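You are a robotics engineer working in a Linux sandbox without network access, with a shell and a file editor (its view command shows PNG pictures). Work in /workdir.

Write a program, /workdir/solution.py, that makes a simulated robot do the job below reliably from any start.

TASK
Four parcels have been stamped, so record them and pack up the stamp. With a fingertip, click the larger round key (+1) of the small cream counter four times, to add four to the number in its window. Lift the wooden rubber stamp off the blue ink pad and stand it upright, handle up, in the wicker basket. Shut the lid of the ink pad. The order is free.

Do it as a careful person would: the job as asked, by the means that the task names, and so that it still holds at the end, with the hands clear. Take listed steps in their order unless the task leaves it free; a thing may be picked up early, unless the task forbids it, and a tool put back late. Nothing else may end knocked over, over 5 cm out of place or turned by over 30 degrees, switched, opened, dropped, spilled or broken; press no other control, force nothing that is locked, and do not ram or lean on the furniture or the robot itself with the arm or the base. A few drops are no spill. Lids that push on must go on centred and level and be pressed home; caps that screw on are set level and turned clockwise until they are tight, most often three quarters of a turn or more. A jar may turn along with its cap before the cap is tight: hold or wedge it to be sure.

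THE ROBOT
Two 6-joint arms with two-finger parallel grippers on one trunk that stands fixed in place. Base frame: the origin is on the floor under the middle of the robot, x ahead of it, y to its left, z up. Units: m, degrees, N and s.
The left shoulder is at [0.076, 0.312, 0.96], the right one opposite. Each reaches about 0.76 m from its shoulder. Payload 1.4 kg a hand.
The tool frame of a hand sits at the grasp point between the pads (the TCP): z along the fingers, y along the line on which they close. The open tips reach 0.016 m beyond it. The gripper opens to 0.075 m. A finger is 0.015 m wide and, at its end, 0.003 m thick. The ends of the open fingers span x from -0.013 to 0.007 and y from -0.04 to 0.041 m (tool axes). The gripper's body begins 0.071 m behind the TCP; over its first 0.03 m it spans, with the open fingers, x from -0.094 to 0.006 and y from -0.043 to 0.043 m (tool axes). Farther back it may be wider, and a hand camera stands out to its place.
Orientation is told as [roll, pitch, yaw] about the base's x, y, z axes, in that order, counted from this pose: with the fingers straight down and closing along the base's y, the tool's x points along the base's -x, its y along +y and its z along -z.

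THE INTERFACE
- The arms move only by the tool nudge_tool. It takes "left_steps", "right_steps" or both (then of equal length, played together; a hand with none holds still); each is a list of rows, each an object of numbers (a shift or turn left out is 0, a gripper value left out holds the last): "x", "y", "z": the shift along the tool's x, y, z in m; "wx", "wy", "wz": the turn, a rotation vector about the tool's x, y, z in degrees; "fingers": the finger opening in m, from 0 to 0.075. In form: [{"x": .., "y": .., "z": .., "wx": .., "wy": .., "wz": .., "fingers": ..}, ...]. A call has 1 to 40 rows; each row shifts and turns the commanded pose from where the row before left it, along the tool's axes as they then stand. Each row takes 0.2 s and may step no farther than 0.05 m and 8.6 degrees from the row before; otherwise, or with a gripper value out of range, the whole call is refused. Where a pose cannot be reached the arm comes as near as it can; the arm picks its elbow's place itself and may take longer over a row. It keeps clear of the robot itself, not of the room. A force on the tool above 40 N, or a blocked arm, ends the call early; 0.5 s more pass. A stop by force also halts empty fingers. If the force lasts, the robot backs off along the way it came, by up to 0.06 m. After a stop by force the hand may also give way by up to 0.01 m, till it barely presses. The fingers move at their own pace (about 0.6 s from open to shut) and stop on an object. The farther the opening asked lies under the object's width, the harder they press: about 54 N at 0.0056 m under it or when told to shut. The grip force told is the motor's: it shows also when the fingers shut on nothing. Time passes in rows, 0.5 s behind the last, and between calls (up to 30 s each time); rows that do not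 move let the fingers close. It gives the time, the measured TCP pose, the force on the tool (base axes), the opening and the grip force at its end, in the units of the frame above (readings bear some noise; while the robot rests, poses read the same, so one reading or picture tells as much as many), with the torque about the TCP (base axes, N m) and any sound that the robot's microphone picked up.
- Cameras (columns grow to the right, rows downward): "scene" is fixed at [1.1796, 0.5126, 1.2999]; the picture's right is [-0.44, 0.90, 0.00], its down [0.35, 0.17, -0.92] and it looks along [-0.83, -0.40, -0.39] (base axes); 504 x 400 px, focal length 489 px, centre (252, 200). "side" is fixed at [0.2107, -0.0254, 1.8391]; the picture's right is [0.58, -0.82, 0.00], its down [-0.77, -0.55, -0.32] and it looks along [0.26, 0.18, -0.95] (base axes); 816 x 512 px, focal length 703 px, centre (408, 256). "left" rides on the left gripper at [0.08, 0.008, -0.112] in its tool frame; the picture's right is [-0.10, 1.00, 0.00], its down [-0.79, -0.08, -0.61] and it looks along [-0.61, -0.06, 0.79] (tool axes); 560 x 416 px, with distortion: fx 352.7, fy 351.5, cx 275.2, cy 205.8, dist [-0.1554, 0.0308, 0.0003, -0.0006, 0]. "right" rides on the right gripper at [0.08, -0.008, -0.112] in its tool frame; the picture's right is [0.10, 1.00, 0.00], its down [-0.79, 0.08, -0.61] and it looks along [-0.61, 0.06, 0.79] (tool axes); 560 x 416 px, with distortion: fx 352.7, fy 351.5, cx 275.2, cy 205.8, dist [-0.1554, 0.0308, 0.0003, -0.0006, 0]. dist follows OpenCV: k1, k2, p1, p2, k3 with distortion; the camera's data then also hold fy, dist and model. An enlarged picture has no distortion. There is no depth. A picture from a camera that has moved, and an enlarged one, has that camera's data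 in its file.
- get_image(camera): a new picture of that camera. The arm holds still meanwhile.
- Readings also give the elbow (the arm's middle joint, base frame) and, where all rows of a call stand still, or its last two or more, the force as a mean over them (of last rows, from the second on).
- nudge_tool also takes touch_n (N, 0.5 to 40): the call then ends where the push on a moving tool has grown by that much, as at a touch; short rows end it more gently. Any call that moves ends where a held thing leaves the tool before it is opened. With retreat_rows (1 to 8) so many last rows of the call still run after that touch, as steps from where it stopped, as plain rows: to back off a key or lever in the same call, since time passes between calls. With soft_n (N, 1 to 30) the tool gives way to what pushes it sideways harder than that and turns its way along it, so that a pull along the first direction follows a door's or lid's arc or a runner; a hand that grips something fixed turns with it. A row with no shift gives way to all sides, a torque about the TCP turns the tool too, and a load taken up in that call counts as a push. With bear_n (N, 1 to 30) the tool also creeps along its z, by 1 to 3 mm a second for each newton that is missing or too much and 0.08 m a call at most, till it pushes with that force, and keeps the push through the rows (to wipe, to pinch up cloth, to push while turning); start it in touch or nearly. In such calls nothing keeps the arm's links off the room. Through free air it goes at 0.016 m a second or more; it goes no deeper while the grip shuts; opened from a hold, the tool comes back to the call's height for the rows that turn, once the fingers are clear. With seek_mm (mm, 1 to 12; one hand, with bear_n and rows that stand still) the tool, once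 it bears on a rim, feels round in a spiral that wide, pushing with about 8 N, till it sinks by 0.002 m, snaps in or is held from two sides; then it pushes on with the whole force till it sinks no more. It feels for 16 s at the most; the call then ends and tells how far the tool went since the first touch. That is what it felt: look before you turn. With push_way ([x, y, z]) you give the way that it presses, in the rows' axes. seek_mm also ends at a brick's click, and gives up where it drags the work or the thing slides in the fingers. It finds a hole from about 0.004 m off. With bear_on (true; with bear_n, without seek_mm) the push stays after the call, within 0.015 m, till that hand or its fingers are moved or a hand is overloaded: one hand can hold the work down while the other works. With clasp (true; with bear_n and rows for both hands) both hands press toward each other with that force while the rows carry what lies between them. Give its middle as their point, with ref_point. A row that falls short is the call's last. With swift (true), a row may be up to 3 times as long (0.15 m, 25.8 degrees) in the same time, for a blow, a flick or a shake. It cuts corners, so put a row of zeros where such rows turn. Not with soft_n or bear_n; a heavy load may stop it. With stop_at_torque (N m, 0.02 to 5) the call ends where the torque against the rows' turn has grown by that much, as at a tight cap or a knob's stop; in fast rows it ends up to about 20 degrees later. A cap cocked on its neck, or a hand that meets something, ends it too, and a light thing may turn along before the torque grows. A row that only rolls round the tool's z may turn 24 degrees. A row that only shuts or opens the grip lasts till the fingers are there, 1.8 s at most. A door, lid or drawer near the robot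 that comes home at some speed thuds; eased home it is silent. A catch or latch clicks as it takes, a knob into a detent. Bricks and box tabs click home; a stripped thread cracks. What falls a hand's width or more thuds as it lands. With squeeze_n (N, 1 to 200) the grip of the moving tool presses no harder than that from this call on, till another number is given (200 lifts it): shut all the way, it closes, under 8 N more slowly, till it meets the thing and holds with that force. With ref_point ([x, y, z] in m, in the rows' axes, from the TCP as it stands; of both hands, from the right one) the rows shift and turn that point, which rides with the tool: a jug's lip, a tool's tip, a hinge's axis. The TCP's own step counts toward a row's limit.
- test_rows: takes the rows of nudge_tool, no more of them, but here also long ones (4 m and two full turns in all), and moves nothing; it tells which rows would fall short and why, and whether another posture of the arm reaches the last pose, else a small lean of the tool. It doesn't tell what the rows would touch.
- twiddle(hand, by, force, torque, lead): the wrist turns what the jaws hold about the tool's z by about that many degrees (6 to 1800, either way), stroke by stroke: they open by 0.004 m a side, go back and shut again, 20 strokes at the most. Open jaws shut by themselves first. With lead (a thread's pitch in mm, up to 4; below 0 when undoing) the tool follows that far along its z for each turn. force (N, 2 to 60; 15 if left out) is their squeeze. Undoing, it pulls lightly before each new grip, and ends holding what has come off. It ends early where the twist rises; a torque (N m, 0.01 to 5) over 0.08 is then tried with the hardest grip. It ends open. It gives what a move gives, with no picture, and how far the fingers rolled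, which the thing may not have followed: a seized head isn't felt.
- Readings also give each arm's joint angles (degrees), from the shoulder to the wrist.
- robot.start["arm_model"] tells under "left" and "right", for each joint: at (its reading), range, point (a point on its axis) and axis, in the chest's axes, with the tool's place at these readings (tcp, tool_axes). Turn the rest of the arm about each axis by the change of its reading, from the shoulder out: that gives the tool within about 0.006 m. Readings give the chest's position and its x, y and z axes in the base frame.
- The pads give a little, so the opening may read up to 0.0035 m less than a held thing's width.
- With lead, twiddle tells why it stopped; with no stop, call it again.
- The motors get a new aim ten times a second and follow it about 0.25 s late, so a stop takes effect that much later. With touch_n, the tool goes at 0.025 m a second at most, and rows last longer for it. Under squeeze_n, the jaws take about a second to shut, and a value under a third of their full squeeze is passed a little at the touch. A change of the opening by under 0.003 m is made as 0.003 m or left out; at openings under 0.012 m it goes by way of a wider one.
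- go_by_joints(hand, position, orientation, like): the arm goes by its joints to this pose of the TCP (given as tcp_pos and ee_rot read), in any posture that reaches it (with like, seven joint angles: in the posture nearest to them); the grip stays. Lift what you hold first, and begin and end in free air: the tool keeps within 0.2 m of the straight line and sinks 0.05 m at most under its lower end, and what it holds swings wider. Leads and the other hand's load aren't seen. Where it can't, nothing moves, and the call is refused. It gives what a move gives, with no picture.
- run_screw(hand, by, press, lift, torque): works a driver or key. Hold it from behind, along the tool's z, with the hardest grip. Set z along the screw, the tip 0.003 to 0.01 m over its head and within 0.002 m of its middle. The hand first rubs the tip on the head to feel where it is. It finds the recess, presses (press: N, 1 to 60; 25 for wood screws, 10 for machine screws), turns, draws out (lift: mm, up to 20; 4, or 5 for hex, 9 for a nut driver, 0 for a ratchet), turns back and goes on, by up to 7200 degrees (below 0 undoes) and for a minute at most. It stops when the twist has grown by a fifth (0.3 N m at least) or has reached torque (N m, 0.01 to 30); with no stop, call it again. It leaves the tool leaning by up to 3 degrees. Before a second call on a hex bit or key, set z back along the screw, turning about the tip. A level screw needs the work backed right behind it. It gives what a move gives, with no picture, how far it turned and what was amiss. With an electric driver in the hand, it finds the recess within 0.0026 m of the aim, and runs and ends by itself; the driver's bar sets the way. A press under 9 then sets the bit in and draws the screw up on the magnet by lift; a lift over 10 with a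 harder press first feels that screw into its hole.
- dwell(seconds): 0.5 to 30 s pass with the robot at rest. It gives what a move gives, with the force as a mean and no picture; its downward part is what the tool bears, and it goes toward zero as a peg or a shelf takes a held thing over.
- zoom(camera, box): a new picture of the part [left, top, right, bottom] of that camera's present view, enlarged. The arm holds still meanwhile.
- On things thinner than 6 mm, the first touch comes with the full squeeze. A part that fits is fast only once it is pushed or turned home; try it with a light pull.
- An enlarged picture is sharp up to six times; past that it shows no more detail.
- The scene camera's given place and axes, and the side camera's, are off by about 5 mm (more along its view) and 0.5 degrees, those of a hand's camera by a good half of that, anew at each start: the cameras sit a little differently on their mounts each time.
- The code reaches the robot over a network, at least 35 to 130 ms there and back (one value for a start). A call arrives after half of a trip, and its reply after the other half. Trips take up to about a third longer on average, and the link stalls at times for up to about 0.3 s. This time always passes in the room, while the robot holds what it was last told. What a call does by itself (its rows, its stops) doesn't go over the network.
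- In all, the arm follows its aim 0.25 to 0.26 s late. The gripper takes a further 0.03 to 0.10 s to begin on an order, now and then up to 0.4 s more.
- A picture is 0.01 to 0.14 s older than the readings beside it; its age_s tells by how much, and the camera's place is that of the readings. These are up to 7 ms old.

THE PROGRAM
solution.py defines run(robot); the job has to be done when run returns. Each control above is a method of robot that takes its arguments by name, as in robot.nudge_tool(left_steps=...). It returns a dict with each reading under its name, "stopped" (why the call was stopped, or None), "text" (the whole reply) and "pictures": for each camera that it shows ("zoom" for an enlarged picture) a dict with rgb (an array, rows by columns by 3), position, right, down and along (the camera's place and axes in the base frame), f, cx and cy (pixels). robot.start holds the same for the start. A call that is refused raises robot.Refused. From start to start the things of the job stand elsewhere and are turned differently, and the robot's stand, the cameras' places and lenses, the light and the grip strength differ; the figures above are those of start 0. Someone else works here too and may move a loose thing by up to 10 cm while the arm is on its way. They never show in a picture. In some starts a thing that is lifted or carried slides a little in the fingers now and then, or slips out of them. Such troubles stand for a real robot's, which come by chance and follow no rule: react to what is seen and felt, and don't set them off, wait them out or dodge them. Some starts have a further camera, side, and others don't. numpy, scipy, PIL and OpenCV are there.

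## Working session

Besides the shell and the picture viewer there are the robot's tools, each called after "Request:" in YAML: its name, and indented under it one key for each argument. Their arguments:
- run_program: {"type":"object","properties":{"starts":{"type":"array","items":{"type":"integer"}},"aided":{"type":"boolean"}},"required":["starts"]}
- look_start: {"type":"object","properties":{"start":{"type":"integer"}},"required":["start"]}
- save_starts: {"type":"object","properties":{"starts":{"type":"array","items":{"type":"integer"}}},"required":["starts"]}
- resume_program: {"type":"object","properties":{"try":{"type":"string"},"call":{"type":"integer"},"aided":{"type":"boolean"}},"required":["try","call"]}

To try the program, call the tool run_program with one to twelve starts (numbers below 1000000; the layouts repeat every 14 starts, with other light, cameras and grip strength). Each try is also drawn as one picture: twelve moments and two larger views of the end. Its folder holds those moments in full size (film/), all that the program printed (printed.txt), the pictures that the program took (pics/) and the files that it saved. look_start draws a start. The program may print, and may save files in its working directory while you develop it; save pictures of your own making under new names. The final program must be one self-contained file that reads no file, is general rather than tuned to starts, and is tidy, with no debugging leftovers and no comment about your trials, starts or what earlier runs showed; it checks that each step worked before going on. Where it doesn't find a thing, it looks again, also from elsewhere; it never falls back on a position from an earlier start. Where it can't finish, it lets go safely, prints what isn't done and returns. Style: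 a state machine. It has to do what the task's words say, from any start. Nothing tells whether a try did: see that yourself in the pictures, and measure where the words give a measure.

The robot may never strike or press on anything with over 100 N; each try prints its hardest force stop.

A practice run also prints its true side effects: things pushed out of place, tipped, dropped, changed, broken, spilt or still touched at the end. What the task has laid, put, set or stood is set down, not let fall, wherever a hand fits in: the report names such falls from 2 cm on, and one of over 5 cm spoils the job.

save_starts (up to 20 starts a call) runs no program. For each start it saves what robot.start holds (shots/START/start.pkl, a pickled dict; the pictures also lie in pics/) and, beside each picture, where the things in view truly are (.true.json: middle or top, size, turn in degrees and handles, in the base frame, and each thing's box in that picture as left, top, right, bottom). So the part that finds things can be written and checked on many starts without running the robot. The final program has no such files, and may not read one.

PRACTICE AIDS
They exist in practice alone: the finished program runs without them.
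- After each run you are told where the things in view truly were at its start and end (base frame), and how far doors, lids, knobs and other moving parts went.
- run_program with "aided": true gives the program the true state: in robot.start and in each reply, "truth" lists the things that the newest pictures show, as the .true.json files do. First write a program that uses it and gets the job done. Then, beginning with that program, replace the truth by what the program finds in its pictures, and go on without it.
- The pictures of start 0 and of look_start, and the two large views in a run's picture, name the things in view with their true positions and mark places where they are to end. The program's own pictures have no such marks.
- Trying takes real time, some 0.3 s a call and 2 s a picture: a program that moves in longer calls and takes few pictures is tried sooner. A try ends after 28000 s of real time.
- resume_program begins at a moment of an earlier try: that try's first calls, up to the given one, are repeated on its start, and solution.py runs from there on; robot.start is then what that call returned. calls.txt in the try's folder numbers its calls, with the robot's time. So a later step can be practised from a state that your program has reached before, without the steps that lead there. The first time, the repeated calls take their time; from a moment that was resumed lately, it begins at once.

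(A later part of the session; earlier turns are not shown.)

View /workdir/tmp/s.png

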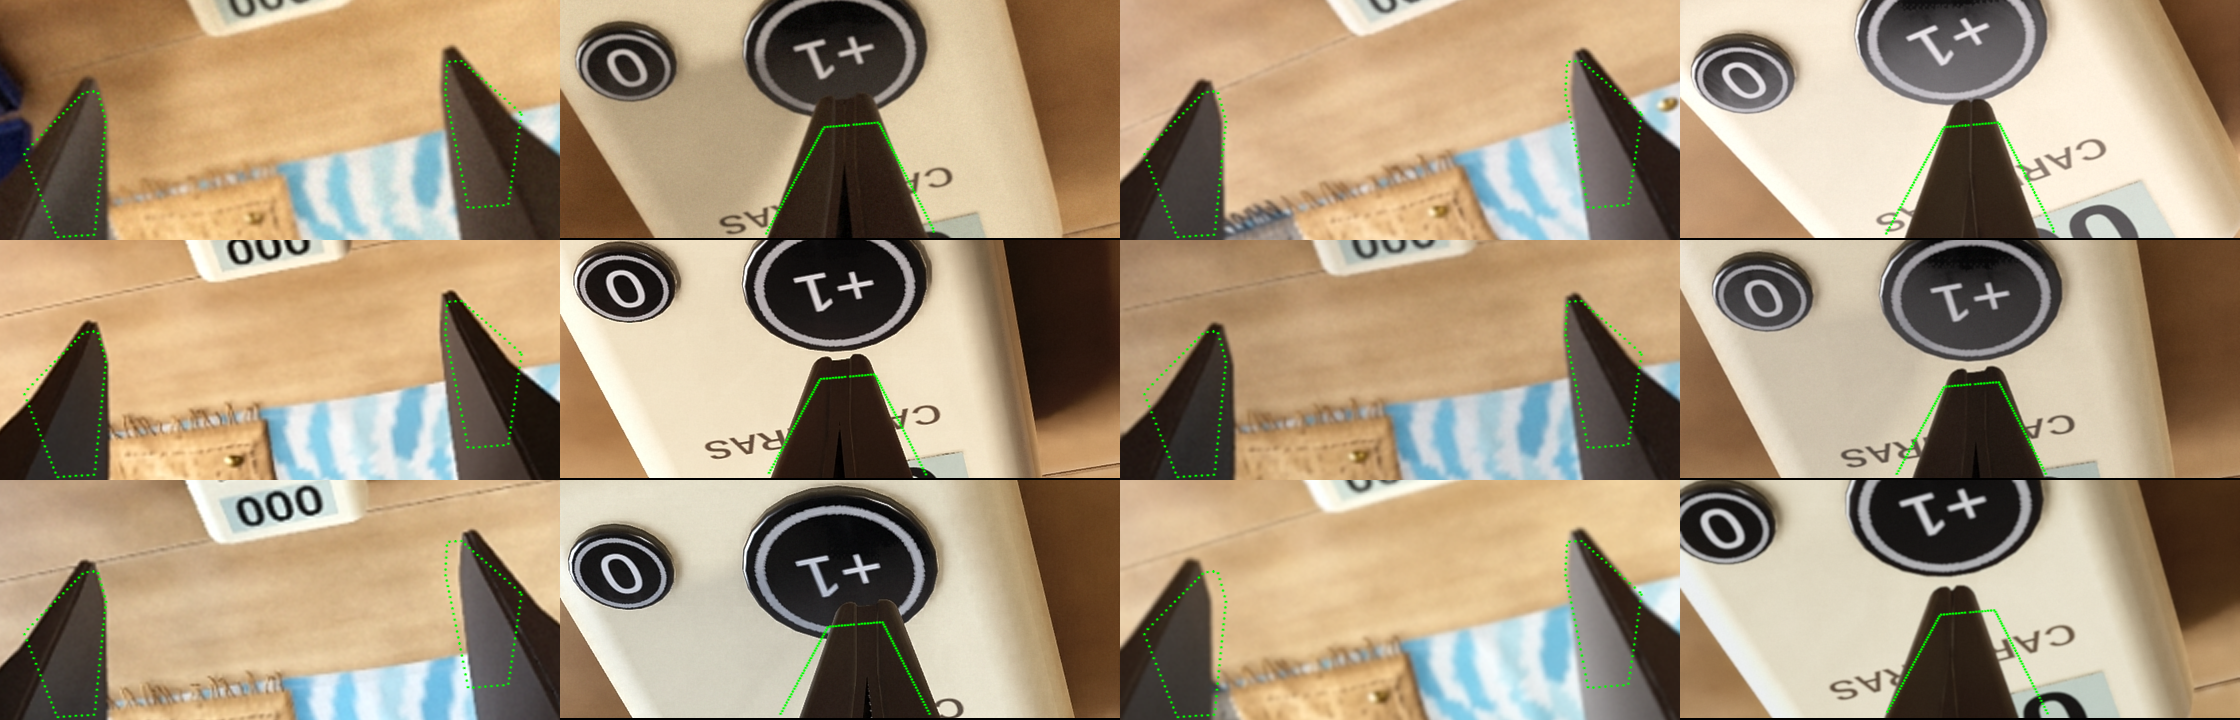

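```bash
cd /workdir && ls src dev runs | head -80 && wc -l src/*.py dev/*.py
```

```text
dev:
brief.sh
c1.py
data.py
env.py
f1.py
g1.py
g2.py
geo.py
kin.py
sheet.py
x1.py
x2.py
x3.py
xlib.py

runs:
003_start3
004_start3
005_start0
005_start1
006_start0
006_start1
006_start2
006_start4
007_start10
007_start11
007_start12
007_start13
007_start17
007_start5
007_start6
007_start7
007_start8
007_start9

src:
a_base.py
b_arm.py
c_room.py
d_view.py
   88 src/a_base.py
  126 src/b_arm.py
   81 src/c_room.py
  208 src/d_view.py
   23 dev/c1.py
    5 dev/data.py
   17 dev/env.py
   22 dev/f1.py
   17 dev/g1.py
   18 dev/g2.py
   26 dev/geo.py
   37 dev/kin.py
   17 dev/sheet.py
   29 dev/x1.py
   70 dev/x2.py
  110 dev/x3.py
   68 dev/xlib.py
  962 total
```

```bash
cd /workdir && cat src/a_base.py src/b_arm.py
```

```text
"""Click the counter four times, stand the stamp in the basket and shut the ink pad.

The readings of the arms are some millimetres and degrees off, so every thing is first
found roughly in wide pictures and then measured against the fingertips in close pictures
of the hand that is to touch it. Units: metres and degrees.
"""
import itertools
from dataclasses import dataclass, replace

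import cv2
import numpy as np
from scipy import ndimage, optimize
from scipy.spatial.transform import Rotation

UP = np.array([0.0, 0.0, 1.0])
TABLE = 0.78


class Trouble(Exception):
    """A step has not worked; the state machine decides what follows."""


# ---------------------------------------------------------------- geometry

def turn(axes, degrees):
    return Rotation.from_euler(axes, degrees, degrees=True).as_matrix()


def unit(v):
    return v / np.maximum(np.linalg.norm(v, axis=-1, keepdims=True), 1e-12)


def wrap(degrees, period=360.0):
    return (degrees + period / 2) % period - period / 2


def tool_axes(roll, pitch, yaw):
    return turn("xyz", [roll, pitch, yaw]) @ np.diag([-1.0, 1.0, -1.0])


def leaning(tilt, yaw):
    """Tool axes with level jaws and the fingers leaning by tilt from straight down towards yaw."""
    return tool_axes(0, -tilt, yaw)


@dataclass
class Pose:
    """A frame: its origin and its axes (columns) in the base frame."""
    p: np.ndarray
    R: np.ndarray

    @staticmethod
    def flat(x, y, yaw, z=TABLE):
        return Pose(np.array([x, y, z], float), turn("z", yaw))

    @property
    def yaw(self):
        return np.degrees(np.arctan2(self.R[1, 0], self.R[0, 0]))

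    def out(self, points):
        return np.asarray(points, float) @ self.R.T + self.p

    def into(self, points):
        return (np.asarray(points, float) - self.p) @ self.R

    def shifted(self, by):
        return Pose(self.p + by, self.R)

    def towards(self, other, share):
        twist = Rotation.from_matrix(self.R.T @ other.R).as_rotvec()
        return Pose(self.p + share * (other.p - self.p),
                    self.R @ Rotation.from_rotvec(share * twist).as_matrix())

    def angle_to(self, other):
        return np.degrees(Rotation.from_matrix(self.R.T @ other.R).magnitude())

    def __matmul__(self, other):
        return Pose(self.out(other.p), self.R @ other.R)

    def inverse(self):
        return Pose(-self.p @ self.R, self.R.T)


def holding(R, point, at):
    """The tool pose with axes R that has this point of the tool at that place."""
    return Pose(at - R @ point, R)


# ---------------------------------------------------------------- arms

OPEN = 0.075
JOINTS = [0, 1, 3, 4, 5, 6]
JOINT_LAG = np.array([0.2, 0.6, 0.45, 0.5, 0.3, 0.35])  # how far friction keeps each joint behind its aim
LEAST_ELBOW = 24.0


class Arm:
    """One arm: its kinematics, its last readings and the pose it was last told to take."""

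    def __init__(self, robot, side):
        self.robot, self.side = robot, side
        model = robot.start["arm_model"][side]
        chest = Pose(np.array(robot.start["chest position"]), np.array(robot.start["chest axes"]).T)
        self.zero = np.array(model["at"])[JOINTS]
        self.points = chest.out(np.array(model["point"])[JOINTS])
        self.axes = unit(np.array(model["axis"])[JOINTS] @ chest.R.T)
        self.zero_pose = chest @ Pose(np.array(model["tcp"]), Rotation.from_matrix(model["tool_axes"]).as_matrix().T)
        self.limits = np.array(model["range"])[JOINTS] + [3.0, -3.0]
        self.limits[2, 0] = LEAST_ELBOW
        self.read(robot.start)
        self.aim = self.pose

    def read(self, reply):
        self.pose = Pose(np.array(reply[self.side + "_tcp_pos"]), tool_axes(*reply[self.side + "_ee_rot"]))
        self.joints = np.array(reply[self.side + "_joint angles"])[JOINTS]
        self.gap = reply[self.side + "_finger_gap"]

    def heading(self, point):
        """The direction in which this arm points when it reaches for the point."""
        dx, dy = point[:2] - self.points[0, :2]
        return np.degrees(np.arctan2(dy, dx))

    def forward(self, joints):
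        """Tool places, tool axes and Jacobians (per radian) for rows of joint angles."""
        R = np.tile(np.eye(3), (len(joints), 1, 1))
        shift = np.zeros((len(joints), 3))
        lines = []
        for point, axis, angle in zip(self.points, self.axes, np.radians(joints - self.zero).T):
            lines.append((R @ point + shift, R @ axis))
            R = R @ Rotation.from_rotvec(angle[:, None] * axis).as_matrix()
            shift = lines[-1][0] - R @ point
        p = R @ self.zero_pose.p + shift
        jacobian = np.stack([np.hstack([np.cross(axis, p - point), axis]) for point, axis in lines], axis=2)
        return p, R @ self.zero_pose.R, jacobian

    def solve(self, poses):
        """Joint angles for each pose, and whether they reach it."""
        goal_p, goal_R = np.array([t.p for t in poses]), np.array([t.R for t in poses])
        joints = np.tile(self.zero, (len(poses), 1))
        for _ in range(22):
            p, R, jacobian = self.forward(joints)
            miss = np.hstack([goal_p - p, Rotation.from_matrix(goal_R @ R.transpose(0, 2, 1)).as_rotvec()])
            back = jacobian.transpose(0, 2, 1)
            step = np.degrees(np.linalg.solve(back @ jacobian + 1e-5 * np.eye(6), back @ miss[..., None])[..., 0])
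            step /= np.maximum(1.0, np.abs(step).max(axis=1, keepdims=True) / 15)
            joints = np.clip(joints + step, *self.limits.T)
        return joints, np.linalg.norm(miss * [1, 1, 1, 0.1, 0.1, 0.1], axis=1) < 5e-4

    def reaches(self, poses, elbow=LEAST_ELBOW):
        joints, reached = self.solve(poses)
        return reached & (joints[:, 2] >= elbow)

    def follow(self, poses, step=0.03, fingers=None, **options):
        """Go through the poses in straight lines, by so many metres a row."""
        rows, last = [], self.aim
        for pose in poses:
            first = last
            count = int(max(1, np.ceil(np.linalg.norm(pose.p - first.p) / step), np.ceil(first.angle_to(pose) / 6)))
            for i in range(count):
                now = first.towards(pose, (i + 1) / count)
                twist = Rotation.from_matrix(last.R.T @ now.R).as_rotvec(degrees=True)
                row = dict(zip(("x", "y", "z", "wx", "wy", "wz"), map(float, (*last.into(now.p), *twist))))
                rows.append((row if fingers is None else dict(row, fingers=fingers), now))
                last = now
        for i in range(0, len(rows), 40):
            part = rows[i:i + 40]
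            try:
                reply = self.robot.nudge_tool(**{self.side + "_steps": [row for row, _ in part]}, **options)
            except self.robot.Refused as refusal:
                raise Trouble(f"a move was refused: {refusal}")
            self.read(reply)
            self.aim = part[-1][1]
            if reply["stopped"] or "out of reach" in reply["text"]:
                self.aim = self.pose
                raise Trouble(f"the {self.side} hand did not get there: {reply['stopped'] or 'out of reach'}")

    def go(self, pose, **options):
        self.follow([pose], **options)

    def set_fingers(self, opening, **options):
        self.follow([self.aim], fingers=opening, **options)

    def offset(self, a, b):
        """The joint turns (degrees) that lead from pose a to the near pose b."""
        jacobian = self.forward(self.joints[None])[2][0]
        change = np.hstack([b.p - a.p, Rotation.from_matrix(b.R @ a.R.T).as_rotvec()])
        return np.degrees(np.linalg.solve(jacobian, change))

    def led(self, pose, joints, lead):
        """The pose that lies so many degrees of each joint ahead of this one."""
        change = self.forward(joints[None])[2][0] @ np.radians(lead)
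        return Pose(pose.p + change[:3], Rotation.from_rotvec(change[3:]).as_matrix() @ pose.R)

    def ahead(self, poses):
        """Aims that make the arm pass through these poses in spite of its friction."""
        joints, reached = self.solve(poses)
        if not reached.all():
            raise Trouble(f"a pose lies out of the {self.side} hand's reach")
        turns = np.diff(np.vstack([self.joints, joints]), axis=0)
        return [self.led(pose, q, JOINT_LAG * np.clip(change / 0.2, -1, 1))
                for pose, q, change in zip(poses, joints, turns)]

    def settle(self, pose, within=0.0015, step=0.02):
        """Bring the tool's reading to the pose, making up for the friction of each joint."""
        self.follow(self.ahead([self.pose.towards(pose, 0.7), pose])[1:], step=step)
        for _ in range(4):
            if np.linalg.norm(self.pose.p - pose.p) < within:
                break
            missing, push = self.offset(self.pose, pose), self.offset(self.pose, self.aim)
            way = np.sign(missing)
            lead = way * np.clip(way * push, 0.7 * JOINT_LAG, 2.5 * JOINT_LAG)
            self.go(self.led(pose, self.joints, np.where(np.abs(missing) > 0.06, lead, 0.7 * push)), step=step)
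```

```bash
cd /workdir && cat src/c_room.py src/d_view.py
```

```text
# ---------------------------------------------------------------- the things' shapes
# Each thing's frame has its origin in the middle of its underside.

COUNTER_HALF = np.array([0.040, 0.028, 0.010])       # x points from the keys to the window
PAD_HALF = np.array([0.035, 0.055, 0.006])           # x points to the hinge
HINGE = np.array([0.036, 0.0, 0.009])
LID_LENGTH, LID_THICK, LID_OPEN = 0.071, 0.009, 105.0
BLOCK_HALF = np.array([0.016, 0.031, 0.011])         # the stamp's foot
KNOB = np.array([0.0, 0.0, 0.0625])                  # the middle of the handle's widest part
KNOB_RADIUS, STAMP_HEIGHT = 0.0155, 0.078
BASKET_HEIGHT, BASKET_FLOOR = 0.100, 0.008
BASKET_FOOT, BASKET_RIM = np.array([0.093, 0.063]), np.array([0.110, 0.080])
BASKET_CORNER, BASKET_WALL = 0.035, 0.014

TIP = np.array([0.0, 0.0, 0.016])                    # where the shut fingers touch things
GRIP = np.array([-0.003, 0.0, -0.002])               # where the fingers hold the knob


def lid_frame(pad, angle):
    """The lid's frame: on the hinge, x along the lid to its free edge, z out through its inside."""
    return pad @ Pose(HINGE, turn("y", angle - 180))


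def box_distance(points, middle, half):
    beyond = np.abs(points - middle) - half
    return np.linalg.norm(np.maximum(beyond, 0), axis=-1) + np.minimum(beyond.max(axis=-1), 0)


def basket_distance(points):
    """Distance to the basket's wall from points in its frame."""
    share = np.clip(points[..., 2:] / BASKET_HEIGHT, 0, 1)
    half = BASKET_FOOT + share * (BASKET_RIM - BASKET_FOOT) - BASKET_CORNER
    aside = box_distance(points[..., :2], 0, half) - BASKET_CORNER + BASKET_WALL / 2
    return np.hypot(aside, np.maximum(points[..., 2] - BASKET_HEIGHT + BASKET_WALL / 2, 0)) - BASKET_WALL / 2


def hand_balls(gap):
    """Balls (x, y, z, radius in the tool frame) that cover the fingers, the gripper and its camera."""
    finger = [(-0.003, 0.002, 0.011, 0.005), (-0.004, 0.003, -0.003, 0.008), (-0.008, 0.006, -0.022, 0.012),
              (-0.012, 0.010, -0.043, 0.017), (-0.012, 0.014, -0.062, 0.019), (-0.05, 0.010, -0.058, 0.018)]
    balls = [(x, side * (gap / 2 + y), z, r) for x, y, z, r in finger for side in (-1, 1)]
    balls += [(x, y, -0.088, 0.024) for x in (-0.016, -0.072) for y in (-0.024, 0.024)]
    return np.array(balls + [(-0.044, 0, -0.14, 0.036), (0.025, 0, -0.121, 0.01), (0.05, 0, -0.121, 0.01),
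                             (0.087, 0, -0.121, 0.022)])


STAMP_BALLS = np.array([(x, y, 0.008, 0.008) for x in (-0.009, 0.009) for y in (-0.024, 0, 0.024)])


@dataclass
class Room:
    """Where the things are believed to stand."""
    counter: Pose = None
    pad: Pose = None
    lid: float = LID_OPEN
    stamp: Pose = None
    basket: Pose = None

    def distance(self, points, but=()):
        """Distance from the points to the nearest thing, leaving out those named."""
        shapes = {
            "counter": lambda: box_distance(self.counter.into(points), UP * COUNTER_HALF, COUNTER_HALF),
            "pad": lambda: box_distance(self.pad.into(points), UP * PAD_HALF, PAD_HALF),
            "lid": lambda: box_distance(lid_frame(self.pad, self.lid).into(points),
                                        [LID_LENGTH / 2, 0, -LID_THICK / 2], [LID_LENGTH / 2, PAD_HALF[1], LID_THICK / 2]),
            "stamp": lambda: np.minimum(box_distance(self.stamp.into(points), UP * BLOCK_HALF, BLOCK_HALF),
                                        box_distance(self.stamp.into(points), UP * 0.04, UP * 0.023) - KNOB_RADIUS),
            "basket": lambda: basket_distance(self.basket.into(points)),
        }
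        nearest = np.full(points.shape[:-1], np.inf) if "table" in but else points[..., 2] - TABLE
        for name, shape in shapes.items():
            if name not in but and getattr(self, "pad" if name == "lid" else name) is not None:
                nearest = np.minimum(nearest, shape())
        return nearest

    def clearance(self, poses, balls, but=()):
        """For each pose, how far the balls that ride with it stay from the things."""
        points = np.array([pose.out(balls[:, :3]) for pose in poses])
        return (self.distance(points, but) - balls[:, 3]).min(axis=1)


# ---------------------------------------------------------------- pictures

class View:
    """A picture and the camera that took it."""

    def __init__(self, picture, name):
        self.name = name
        self.rgb = picture["rgb"].astype(np.float32)
        self.size = np.array(self.rgb.shape[1::-1])
        axes = np.column_stack([picture[key] for key in ("right", "down", "along")])
        self.camera = Pose(np.array(picture["position"], float), Rotation.from_matrix(axes).as_matrix())
        self.focal = np.array([picture["f"], picture.get("fy", picture["f"])])
        self.centre = np.array([picture["cx"], picture["cy"]]) - 0.5
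        self.bend = np.array(picture.get("dist", np.zeros(5)), float)

    def project(self, points):
        local = self.camera.into(points)
        flat = local[..., :2] / np.maximum(local[..., 2:], 0.01)
        square = np.minimum((flat ** 2).sum(axis=-1, keepdims=True), 2.0)
        return self.centre + self.focal * flat * (1 + self.bend[0] * square + self.bend[1] * square ** 2)

    def on_level(self, pixel, height):
        """Where the ray through the pixel meets the level plane at that height."""
        flat = bent = (pixel - self.centre) / self.focal
        for _ in range(5):
            flat = bent / (1 + self.bend[0] * (flat @ flat) + self.bend[1] * (flat @ flat) ** 2)
        ray = self.camera.R @ np.append(flat, 1.0)
        return self.camera.p + ray * (height - self.camera.p[2]) / min(ray[2], -1e-6)

    def scale(self, point):
        """Pixels per metre at the point's distance."""
        return self.focal[0] / max(self.camera.into(point)[2], 0.05)

    def shows(self, pixels, margin=0.0):
        return ((pixels >= margin) & (pixels <= self.size - 1 - margin)).all(axis=-1)


def sample(image, pixels):
    """The image's values at a two-dimensional array of pixels."""
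    return cv2.remap(image, pixels.astype(np.float32), None, cv2.INTER_LINEAR, borderMode=cv2.BORDER_REPLICATE)


def blur(image, sigma):
    return cv2.GaussianBlur(image, (0, 0), max(sigma, 0.3))


def ramp(values, low, high):
    return np.clip((values - low) / (high - low), 0, 1)


def darkness(view):
    return -np.log(view.rgb.max(axis=2) + 40)


def blueness(view):
    red, green, blue = cv2.split(blur(view.rgb, 0.7) + 8)
    return ramp(np.log(blue / np.maximum(red, green)), -0.25, 0.45)


def colours(view):
    """Brightness and two colour ratios, for edges whose two sides may be of any kind."""
    red, green, blue = cv2.split(np.log(blur(view.rgb, 0.7) + 25))
    return np.dstack([1.5 * green, 2 * (red - blue), 3 * (red - green)])


# ---------------------------------------------------------------- fitting outlines
# A shape is a list of convex parts, each an array of corner points.

def ring(radius, height, middle=(0.0, 0.0), count=24):
    angles = np.arange(count) * 2 * np.pi / count
    return np.column_stack([middle[0] + radius * np.cos(angles), middle[1] + radius * np.sin(angles),
                            np.full(count, height)])


def rounded_box(middle, half, radius):
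    ways = unit(np.array([w for w in itertools.product((0, 1), repeat=3) if any(w)], float))
    corners = np.array(list(itertools.product((-1, 1), repeat=3)))
    return (middle + corners[:, None] * (np.asarray(half) - radius + radius * ways)).reshape(-1, 3)


def hull(view, part):
    """The indices of the part's corners that form its outline, and their pixels."""
    pixels = view.project(part).astype(np.float32)
    order = cv2.convexHull(pixels, returnPoints=False)[:, 0]
    return order, pixels[order]


def within(outline, pixels, margin=0.0):
    """Which pixels lie inside the convex outline grown by the margin."""
    along = unit(np.roll(outline, -1, axis=0) - outline)
    return ((((pixels[:, None] - outline) * along[:, ::-1]) @ [1, -1]) < margin).all(axis=1)


def mask_of(view, parts, grow=0):
    mask = np.zeros(view.rgb.shape[:2], np.uint8)
    for part in parts:
        cv2.fillConvexPoly(mask, np.clip(hull(view, part)[1] * 8, -1e5, 1e5).astype(np.int32), 1, shift=3)
    return cv2.dilate(mask, np.ones((2 * grow + 1,) * 2, np.uint8)) > 0


def outline_points(view, parts, hiders=(), merged=True, spacing=4.0):
    """Points along the visible outline: weights on the stacked corners, outward normals and part numbers."""
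    hulls = [hull(view, part) for part in parts]
    corners = np.vstack(parts)
    firsts = np.cumsum([0] + [len(part) for part in parts])
    weights, normals, numbers = [], [], []
    for number, (order, outline) in enumerate(hulls):
        sides = np.roll(outline, -1, axis=0) - outline
        ends = np.cumsum(np.append(0, np.linalg.norm(sides, axis=1)))
        at = np.interp(np.arange(0.5, ends[-1], max(spacing, ends[-1] / 400)), ends, np.arange(len(ends)))
        side = np.minimum(at.astype(int), len(order) - 1)
        mix = np.zeros((len(at), len(corners)))
        mix[np.arange(len(at)), firsts[number] + order[side]] = 1 - (at - side)
        mix[np.arange(len(at)), firsts[number] + np.roll(order, -1)[side]] += at - side
        pixels = view.project(mix @ corners)
        seen = view.shows(pixels, 3)
        for other, (_, cover) in enumerate(hulls):
            if merged and other != number:
                seen &= ~within(cover, pixels, 1.0)
        for hider in hiders:
            seen &= ~within(hull(view, hider)[1], pixels, 5.0)
        weights.append(mix[seen])
        normals.append((unit(sides[side])[:, ::-1] * [1, -1])[seen])
        numbers.append(np.full(seen.sum(), number))
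    return np.vstack(weights), np.vstack(normals), np.concatenate(numbers)


@dataclass
class Edges:
    """What to match an outline to: a picture's map that is high inside, or several maps of any sense."""
    view: View
    image: np.ndarray
    strong: float                # the step that counts as a full edge
    hiders: tuple = ()
    senses: tuple = None         # per part, for parts painted inside each other

    def points(self, parts, spacing=4.0):
        weights, normals, numbers = outline_points(self.view, parts, self.hiders, self.senses is None, spacing)
        return weights, normals * (1 if self.senses is None else np.array(self.senses)[numbers, None])

    def steps(self, pixels, normals, width=1.5):
        """How strong the edge across each normal is at pixels[point, place]."""
        across = width * normals[:, None]
        step = sample(self.image, pixels - across) - sample(self.image, pixels + across)
        return (np.linalg.norm(step, axis=2) if self.image.ndim == 3 else step) / self.strong


def fit_outline(sights, shape, spread, reaches, start=None):
    """Fit the parameters of shape(parameters) to the edges of one or more pictures.

    spread tells how far from zero each parameter is expected, reaches how many pixels to search
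    in each round. Gives the parameters and the share of the outline that lies on edges.
    """
    spread = np.asarray(spread, float)
    x = np.zeros(len(spread)) if start is None else np.array(start, float)
    support = 0.0
    for reach in reaches:
        parts = shape(x)
        corners = np.vstack(parts)
        nudged = [np.vstack(shape(x + 0.01 * spread * way)) for way in np.eye(len(x))]
        slopes, gaps, strengths = [], [], []
        for edges in sights:
            weights, normals = edges.points(parts)
            if len(weights) == 0:
                continue
            pixels = edges.view.project(weights @ corners)
            places = np.arange(-reach, reach + 0.1, 0.5)
            steps = edges.steps(pixels[:, None] + places[:, None] * normals[:, None], normals)
            steps = ndimage.gaussian_filter1d(steps, 1.5, axis=1, mode="nearest")
            best = (np.tanh(steps / 3) * (1 - 0.5 * (places / reach) ** 2)).argmax(axis=1)
            near = np.maximum(steps - 0.6 * steps[np.arange(len(best)), best, None], 0) + 1e-9
            near *= np.abs(places - places[best, None]) <= 2.5
            gaps.append(near @ places / near.sum(axis=1))
            strengths.append(np.clip(steps[np.arange(len(best)), best], 0, 1))
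            slopes.append(np.column_stack([((edges.view.project(weights @ c) - pixels) * normals).sum(axis=1) * 100
                                           for c in nudged]))
        if sum(map(len, gaps)) < 12:
            return x, 0.0
        slopes, gaps, strengths = np.vstack(slopes), np.concatenate(gaps), np.concatenate(strengths)
        change = np.zeros(len(x))
        for tolerance in np.maximum(reach * np.array([1.0, 0.5, 0.25, 0.2]), 0.8):
            trust = 0.15 * strengths ** 2 / (1 + ((gaps - slopes @ change) / tolerance) ** 2) ** 2 / tolerance ** 2
            change = np.linalg.solve(slopes.T @ (slopes * trust[:, None]) + np.eye(len(x)),
                                     slopes.T @ (trust * gaps) - x / spread)
        x = x + change * spread
        support = np.mean(strengths * (np.abs(gaps - slopes @ change) < 1.6))
    return x, support


def slide_outline(sights, parts, reach):
    """The shift in pixels, within the reach, that lays the parts' outline best on edges."""
    line = np.linspace(-reach, reach, 41)
    shifts = np.stack(np.meshgrid(line, line), axis=-1).reshape(-1, 2)
    total = np.zeros(len(shifts))
    for edges in sights:
        weights, normals = edges.points(parts)
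        if len(weights):
            pixels = edges.view.project(weights @ np.vstack(parts))[:, None] + shifts
            total += np.clip(edges.steps(pixels, normals, max(1.5, reach / 16)), -0.3, 1).sum(axis=0)
    return shifts[total.argmax()]


def varied(pose, x, pivot):
    """The pose shifted by x[:3] and turned about the pivot by x[3:6] (degrees, base axes)."""
    R = Rotation.from_rotvec(x[3:6], degrees=True).as_matrix()
    return Pose(pivot + R @ (pose.p - pivot) + x[:3], R @ pose.R)
```

```bash
cd /workdir && cat dev/x3.py dev/env.py dev/data.py dev/sheet.py dev/c1.py dev/brief.sh
```

```text
import pickle
LOG=[]
import builtins
_out=open('notes.txt','w')
def print(*a): builtins.print(*a,file=_out,flush=True)
def things(r):
    out={}
    for o in r['truth']: out[o['name']+('' if 'centre' in o else ' top')]=o
    return out
class X:
    def __init__(s,robot):
        s.robot=robot; s.arms={h:Arm(robot,h) for h in('left','right')}; s.room=Room(); s.T={}; s.note(robot.start,'start'); LOG.append(('start',robot.start))
    def note(s,r,tag):
        T=things(r)
        for n in('row key of the counter','ink pad','rubber stamp','work basket','lid of the ink pad'):
            if n in T:
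                o=T[n]; old=s.T.get(n)
                if old and (np.linalg.norm(np.subtract(o['centre'],old['centre']))>.004 or abs(o.get('tilt',0)-old.get('tilt',0))>3): print('  CHANGE',tag,n,old['centre'],'->',o['centre'],o.get('yaw'),o.get('tilt'),o.get('now',''))
                s.T[n]=o
        for n in('row counter',):
            if n in T: s.T[n]=T[n]
        T=s.T; o=T['ink pad']; s.room.pad=Pose.flat(*o['centre'][:2],o['yaw']+90)
        o=T['rubber stamp']; s.room.stamp=Pose.flat(*o['centre'][:2],o['yaw']+90,o['foot_top_z'][0])
        o=T['work basket']; s.room.basket=Pose.flat(*o['centre'][:2],o['yaw'])
        k=np.array(T['row key of the counter']['centre']); s.room.counter=Pose.flat(k[0]+.018,k[1]-.008,0); s.key=k+[0,0,.001]
        s.room.lid=T['lid of the ink pad']['now']
    def snap(s,cam,tag,box=None):
        r=s.robot.get_image(camera=cam) if box is None else s.robot.zoom(camera=cam,box=[int(b) for b in box])
        s.note(r,tag); r['T']=dict(s.T); LOG.append((tag,r)); return r
    def zoom(s,arm,P,half,tag):
        c=arm.pose.into(P)-[.08,.008 if arm.side=='left' else -.008,-.112]; sg=-1 if arm.side=='left' else 1
        z=c@[-.61,.06*sg,.79]; u=275+352*(c@[.1*sg,1,0])/z; v=206+352*(c@[-.79,.08*sg,-.61])/z
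        hv=half*416/560; u=np.clip(u,half,560-half); v=np.clip(v,hv,416-hv)
        return s.snap(arm.side,tag,[u-half,v-hv,u+half,v+hv])
    def lean(s,arm,p,tilt,yaw,elbow=30):
        c=[Pose(np.array(p),leaning(t,yaw)) for t in np.arange(tilt,70,2.5)]
        return c[np.argmax(arm.reaches(c,elbow))]
    def rep(s,arm,pose,tag): print(tag,'err',((arm.pose.p-pose.p)*1000).round(1),'gap',arm.gap)
def run(robot):
    try: go(X(robot))
    finally: pickle.dump(LOG,open('log.pkl','wb'))
def go(s):
    L,R=s.arms['left'],s.arms['right']; room=s.room
    R.go(Pose(np.array([.33,-.3,1.02]),leaning(5,0))); s.snap('right','surveyR')
    L.go(Pose(np.array([.34,.24,1.0]),leaning(3,-10))); s.snap('left','surveyL')
    s.snap('scene','scene0'); s.snap('side','side0')
    for i in range(2):
        v=s.lean(L,s.key+[0,0,.09],15,L.heading(s.key),40); L.settle(v,.004); s.snap('left','keyopen')
        if np.linalg.norm(v.p[:2]-s.key[:2])<.005: break
    L.set_fingers(0.0,squeeze_n=20); s.zoom(L,s.key+[.018,0,0],100,'keyview')
    h=Pose(s.key+[0,0,.03],v.R); L.settle(h); s.rep(L,h,'hover'); s.zoom(L,s.key,70,'keyhover')
    L.go(v); L.go(Pose(np.array([.3,.33,1.02]),leaning(5,0)))
    R.go(Pose(np.array([.33,-.15,1.02]),leaning(10,20))); s.snap('right','surveyR2')
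    for i in range(3):
        k=room.stamp.out(KNOB); best=None; b=room.basket.p
        for tilt in range(15,55,5):
            if not R.reaches([Pose(b+[-.015,0,.07],leaning(tilt,R.heading(b)))],32)[0]: continue
            c=[holding(leaning(tilt,R.heading(k)+d),GRIP,k) for d in (0,-7,7,-15,15,-22,-30,-40)]
            ok=R.reaches(c,35)&(room.clearance(c,hand_balls(.06),('stamp',))>.008)
            if ok.any(): best=c[np.argmax(ok)]; break
        yaw=np.degrees(np.arctan2(best.R[1,2],best.R[0,2])); print('tilt',tilt,'yaw',yaw,'heading',R.heading(k))
        R.go(s.lean(R,best.p-best.R[:,2]*.06+[-.02,0,.05],tilt,yaw),fingers=.075); s.snap('right','stampfar')
        if np.linalg.norm(room.stamp.out(KNOB)-k)>.004: continue
        pre=best.shifted(-best.R[:,2]*.05); R.settle(pre); s.rep(R,pre,'pre'); s.snap('right','stampnear'); s.zoom(R,k-[0,0,.025],130,'stampnearz')
        if np.linalg.norm(room.stamp.out(KNOB)-k)<.004: break
    R.settle(best,step=.012); s.rep(R,best,'at'); s.snap('right','stampat')
    R.set_fingers(0.0,squeeze_n=30); s.snap('right','gripped'); s.rep(R,best,'grip')
    try:
        R.go(s.lean(R,best.p+[-.012,-.006,.04],tilt,yaw),step=.015); s.snap('right','lifted')
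        R.go(s.lean(R,[best.p[0]-.04,best.p[1]-.02,.975],tilt,yaw),step=.02); s.snap('right','high')
        for i in range(3):
            b=room.basket.p.copy(); hy=R.heading(b); 
            c=[holding(leaning(tilt,hy+d),GRIP,b+turn('z',hy)@[dx,dy,0]+KNOB+UP*BASKET_FLOOR) for d in(0,-15,15,-30,30) for dx in(0,-.01,-.02,-.03) for dy in (0,-.01,.01)]
            rel=best.inverse()@Pose.flat(*k[:2],0,.792)
            sc=np.minimum(room.clearance(c,hand_balls(.055),('stamp',)),room.clearance([p@rel for p in c],STAMP_BALLS,('stamp','table')))-(~R.reaches(c,30))
            pl=c[np.argmax(sc)]; py=np.degrees(np.arctan2(pl.R[1,2],pl.R[0,2])); print('place',pl.p,py,'clear',sc.max())
            R.go(s.lean(R,[pl.p[0],pl.p[1],.975],tilt,py),step=.02); s.snap('right','over'); s.snap('scene','over_scene'); s.snap('side','over_side')
            if np.linalg.norm(room.basket.p-b)<.005: break
        R.settle(pl.shifted(UP*.015),.003); s.snap('right','low')
        R.follow(R.ahead([pl.shifted(-UP*.004)]),step=.004); s.rep(R,pl,'set'); s.snap('right','set')
    except Trouble as e:
        print('TROUBLE',e); 
        for c in('right','scene','side'): s.snap(c,'trouble_'+c)
        R.robot.dwell(seconds=1); s.snap('side','trouble_later'); s.snap('right','trouble_later')
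        return
    R.set_fingers(.055); s.snap('right','released')
    R.follow([pl.shifted(-pl.R[:,2]*.035+UP*.005),s.lean(R,[pl.p[0]-.02,pl.p[1],.96],tilt,py)],step=.02); s.snap('right','placed')
    print('stamp',s.T['rubber stamp']['centre'],s.T['rubber stamp']['tilt'])
    def lidpose(a,tilt,yaw,y,back=0):
        f=lid_frame(room.pad,a); Rm=leaning(tilt,yaw)
        edge=holding(Rm,np.array([.004,0,-.002]),f.out([LID_LENGTH,y,-LID_THICK-back]))
        tip=holding(Rm,np.array([.002,0,.016]),f.out([LID_LENGTH-.018,y,-LID_THICK-back]))
        return edge if a>90-tilt else tip
    best=None
    for tilt in range(15,65,5):
        for arm in(R,L):
            for y in (0,-.02,.02,-.035,.035):
                for d in (0,-15,15):
                    yaw=arm.heading(room.pad.out([.05,y,0]))+d
                    path=[lidpose(room.lid,tilt,yaw,y,.014).shifted(UP*.035),lidpose(room.lid,tilt,yaw,y,.014)]+[lidpose(a,tilt,yaw,y) for a in range(100,-1,-10)]
                    if best is None and room.clearance(path,hand_balls(0),('pad','lid')).min()>.012 and arm.reaches(path,30).all(): best=(arm,tilt,yaw,y,path)
    arm,tilt,yaw,y,path=best; print('lid',arm.side,tilt,yaw,y)
    if arm is L: R.go(Pose(np.array([.3,-.3,1.02]),leaning(5,0)))
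    arm.go(s.lean(arm,room.pad.p+[-.03,y,.19],tilt,yaw),fingers=0.0); s.snap(arm.side,'lidview')
    arm.go(path[0]); s.snap(arm.side,'lidabove'); arm.settle(path[1],.003); s.snap(arm.side,'lidbehind')
    A=arm.ahead(path[2:])
    arm.follow(A[:5],step=.008); s.snap(arm.side,'lidhalf'); s.snap('scene','lidhalf_scene')
    arm.follow(A[5:],step=.006); s.snap(arm.side,'lidend'); s.rep(arm,path[-1],'lidend')
    arm.go(arm.aim.shifted(-UP*.008),step=.003); s.snap(arm.side,'lidpressed'); s.rep(arm,path[-1],'lidpressed'); print('lid now',room.lid)
    arm.go(s.lean(arm,path[-1].p+[0.01,0,.09],tilt,yaw)); s.snap(arm.side,'lidshut'); s.snap('scene','lidshut_scene')
import sys,glob; sys.path.insert(0,'dev')
for f in sorted(glob.glob('src/*.py')): exec(compile(open(f).read(),f,'exec'))
from data import *; from sheet import sheet,lab
np.set_printoptions(precision=2,suppress=True,linewidth=170)
def draw(im,view,parts,col=(0,255,0),hiders=(),merged=True,sc=1):
    w,n,_=outline_points(view,parts,hiders,merged,3)
    if len(w)==0: return
    for p in view.project(w@np.vstack(parts)): cv2.circle(im,tuple(int(v) for v in ((p+.5)*sc-.5)*16),10,col,-1,cv2.LINE_AA,4)
def mount_of(start,side):
    tool=Pose(np.array(start[side+'_tcp_pos']),tool_axes(*start[side+'_ee_rot']))
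    return tool.inverse()@View(start['pictures'][side],side).camera
def truth(r):
    T=r['T']; o=T['ink pad']; pad=Pose.flat(*o['centre'][:2],o['yaw']+90)
    o=T['rubber stamp']; st=Pose.flat(*o['centre'][:2],o['yaw']+90,o['centre'][2]-.039)
    o=T['work basket']; b=Pose.flat(*o['centre'][:2],o['yaw'])
    k=T['row key of the counter']['centre']; c=Pose.flat(k[0]+.018,k[1]-.008,0)
    return Room(c,pad,T['lid of the ink pad']['now'],st,b)
import glob,pickle,functools,numpy as np
RUNS=sorted(glob.glob('runs/006_*')+glob.glob('runs/007_*'),key=lambda d:int(d.split('start')[1]))
def load(d): return pickle.load(open(d+'/log.pkl','rb'))
def pic(r): return next(iter(r['pictures'].values()))
def name(d): return d.split('start')[1]
import sys,pickle,numpy as np,cv2
def sheet(ims,cols,out,h=None):
    H=max(i.shape[0] for i in ims); W=max(i.shape[1] for i in ims)
    ims=[np.pad(i,((0,H-i.shape[0]),(0,W-i.shape[1]),(0,0))) for i in ims]
    while len(ims)%cols: ims.append(np.zeros_like(ims[0]))
    cv2.imwrite(out,np.vstack([np.hstack(ims[i:i+cols]) for i in range(0,len(ims),cols)]))
def lab(rgb,t,sc=1):
    im=np.ascontiguousarray(rgb[:,:,::-1]).copy()
    if sc!=1: im=cv2.resize(im,None,fx=sc,fy=sc,interpolation=cv2.INTER_AREA if sc<1 else cv2.INTER_CUBIC)
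    cv2.putText(im,t,(4,16),0,0.55,(0,255,0),2); return im
if __name__=='__main__':
    L=pickle.load(open(sys.argv[1]+'/log.pkl','rb')); cols=int(sys.argv[2]); sc=float(sys.argv[3]); tags=sys.argv[4:]
    ims=[]
    for t,r in L:
        if 'pictures' in r and r['pictures'] and any(t==g or (g.endswith('*') and t.startswith(g[:-1])) for g in tags):
            for c,p in r['pictures'].items(): ims.append(lab(p['rgb'],t+' '+c,sc))
    print(len(ims)); sheet(ims,cols,'tmp/s.png')
exec(open('dev/env.py').read())
# finger shape + per-start camera shift
def fingers(gap,d):
    out=[]
    for s in(-1,1):
        out.append(np.array([(x,s*(gap/2+y),z) for xs,ys,z in(((d[0],d[1]),(0,d[2]),.016),((d[3],d[4]),(d[6],d[5]),-.010)) for x in xs for y in ys]))
    return out
D0=np.array([-.006,.002,.003,-.016,.006,.008,0])
ims=[]; data=[]
M={h:mount_of(load(RUNS[0])[0][1],h) for h in('left','right')}
Ms={h:[mount_of(load(d)[0][1],h) for d in RUNS] for h in M}
for h in M:
    M[h]=Pose(np.mean([m.p for m in Ms[h]],0),Rotation.from_matrix([m.R for m in Ms[h]]).mean().as_matrix()); print(h,M[h].p*1000,M[h].R.T.round(4).tolist(),np.std([m.p for m in Ms[h]],0)*1000)
pickle.dump({h:(M[h].p,M[h].R) for h in M},open('tmp/mount.pkl','wb'))
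for d in RUNS[:8]:
    L=dict(load(d))
    v=View(pic(L['stampnearz']),'right'); v.camera=M['right']
    im=lab(v.rgb.astype(np.uint8),name(d)); draw(im,v,fingers(.075,D0)); 
    v=View(pic(L['keyopen']),'left'); v.camera=M['left']
    im=lab(v.rgb.astype(np.uint8),name(d),2); draw(im,v,fingers(.075,D0),sc=2); ims.append(im[260:500,280:840])
    v=View(pic(L['keyhover']),'left'); v.camera=M['left']
    im=lab(v.rgb.astype(np.uint8),name(d)); draw(im,v,fingers(0,D0)); ims.append(im[176:])
sheet(ims[:12],4,'tmp/s.png')
#!/bin/bash
for d in "$@"; do echo "== $d"; cut -c1-170 $d/notes.txt; done
```

```bash
cd /workdir && python3 dev/sheet.py runs/007_start5 4 0.8 surveyR surveyL scene0 side0 keyopen keyview keyhover stampfar stampnear stampnearz stampat gripped over low placed lidview && cat shots/14/pics/000_side.true.json | python3 -m json.tool | tr -d ' \n' | cut -c1-3500
```

```text
16
{"time_s":0.0,"things":[{"name":"rowkeyofthecounter","centre":[0.542,0.208,0.8],"handles":[[0.542,0.208,0.801]],"moves":"slides","axis":[0.0,0.0,-1.0],"now":-0.0,"shut_open":[0.0,0.002],"box":[428,429,444,445]},{"name":"rubberstamp","centre":[0.582,0.03,0.831],"size":[0.062,0.032,0.078],"yaw":-90.0,"tilt":0,"foot_top_z":[0.792,0.87],"handles":[[0.582,0.03,0.853]],"box":[320,337,359,381]},{"name":"workbasket","top":[0.576,-0.178,0.788],"size":[0.162,0.102],"yaw":96.0},{"name":"lidoftheinkpad","centre":[0.633,0.03,0.822],"moves":"turns","axis":[0.0,1.0,0.0],"pivot":[0.618,0.03,0.789],"now":105.1,"shut_open":[0.0,180.0],"box":[279,342,342,408]},{"name":"workbasket","centre":[0.576,-0.178,0.83],"size":[0.22,0.16,0.1],"yaw":96.0,"tilt":0,"foot_top_z":[0.78,0.88],"box":[179,168,335,322]},{"name":"inkpad","centre":[0.582,0.03,0.786],"size":[0.11,0.07,0.012],"yaw":-90.0,"tilt":0,"foot_top_z":[0.78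,0.792],"box":[301,321,380,404]},{"name":"zerokeyofthecounter","centre":[0.536,0.184,0.8],"handles":[[0.536,0.184,0.801]],"moves":"slides","axis":[0.0,0.0,-1.0],"now":-0.0,"shut_open":[0.0,0.002],"box":[424,417,433,425]}]}
```

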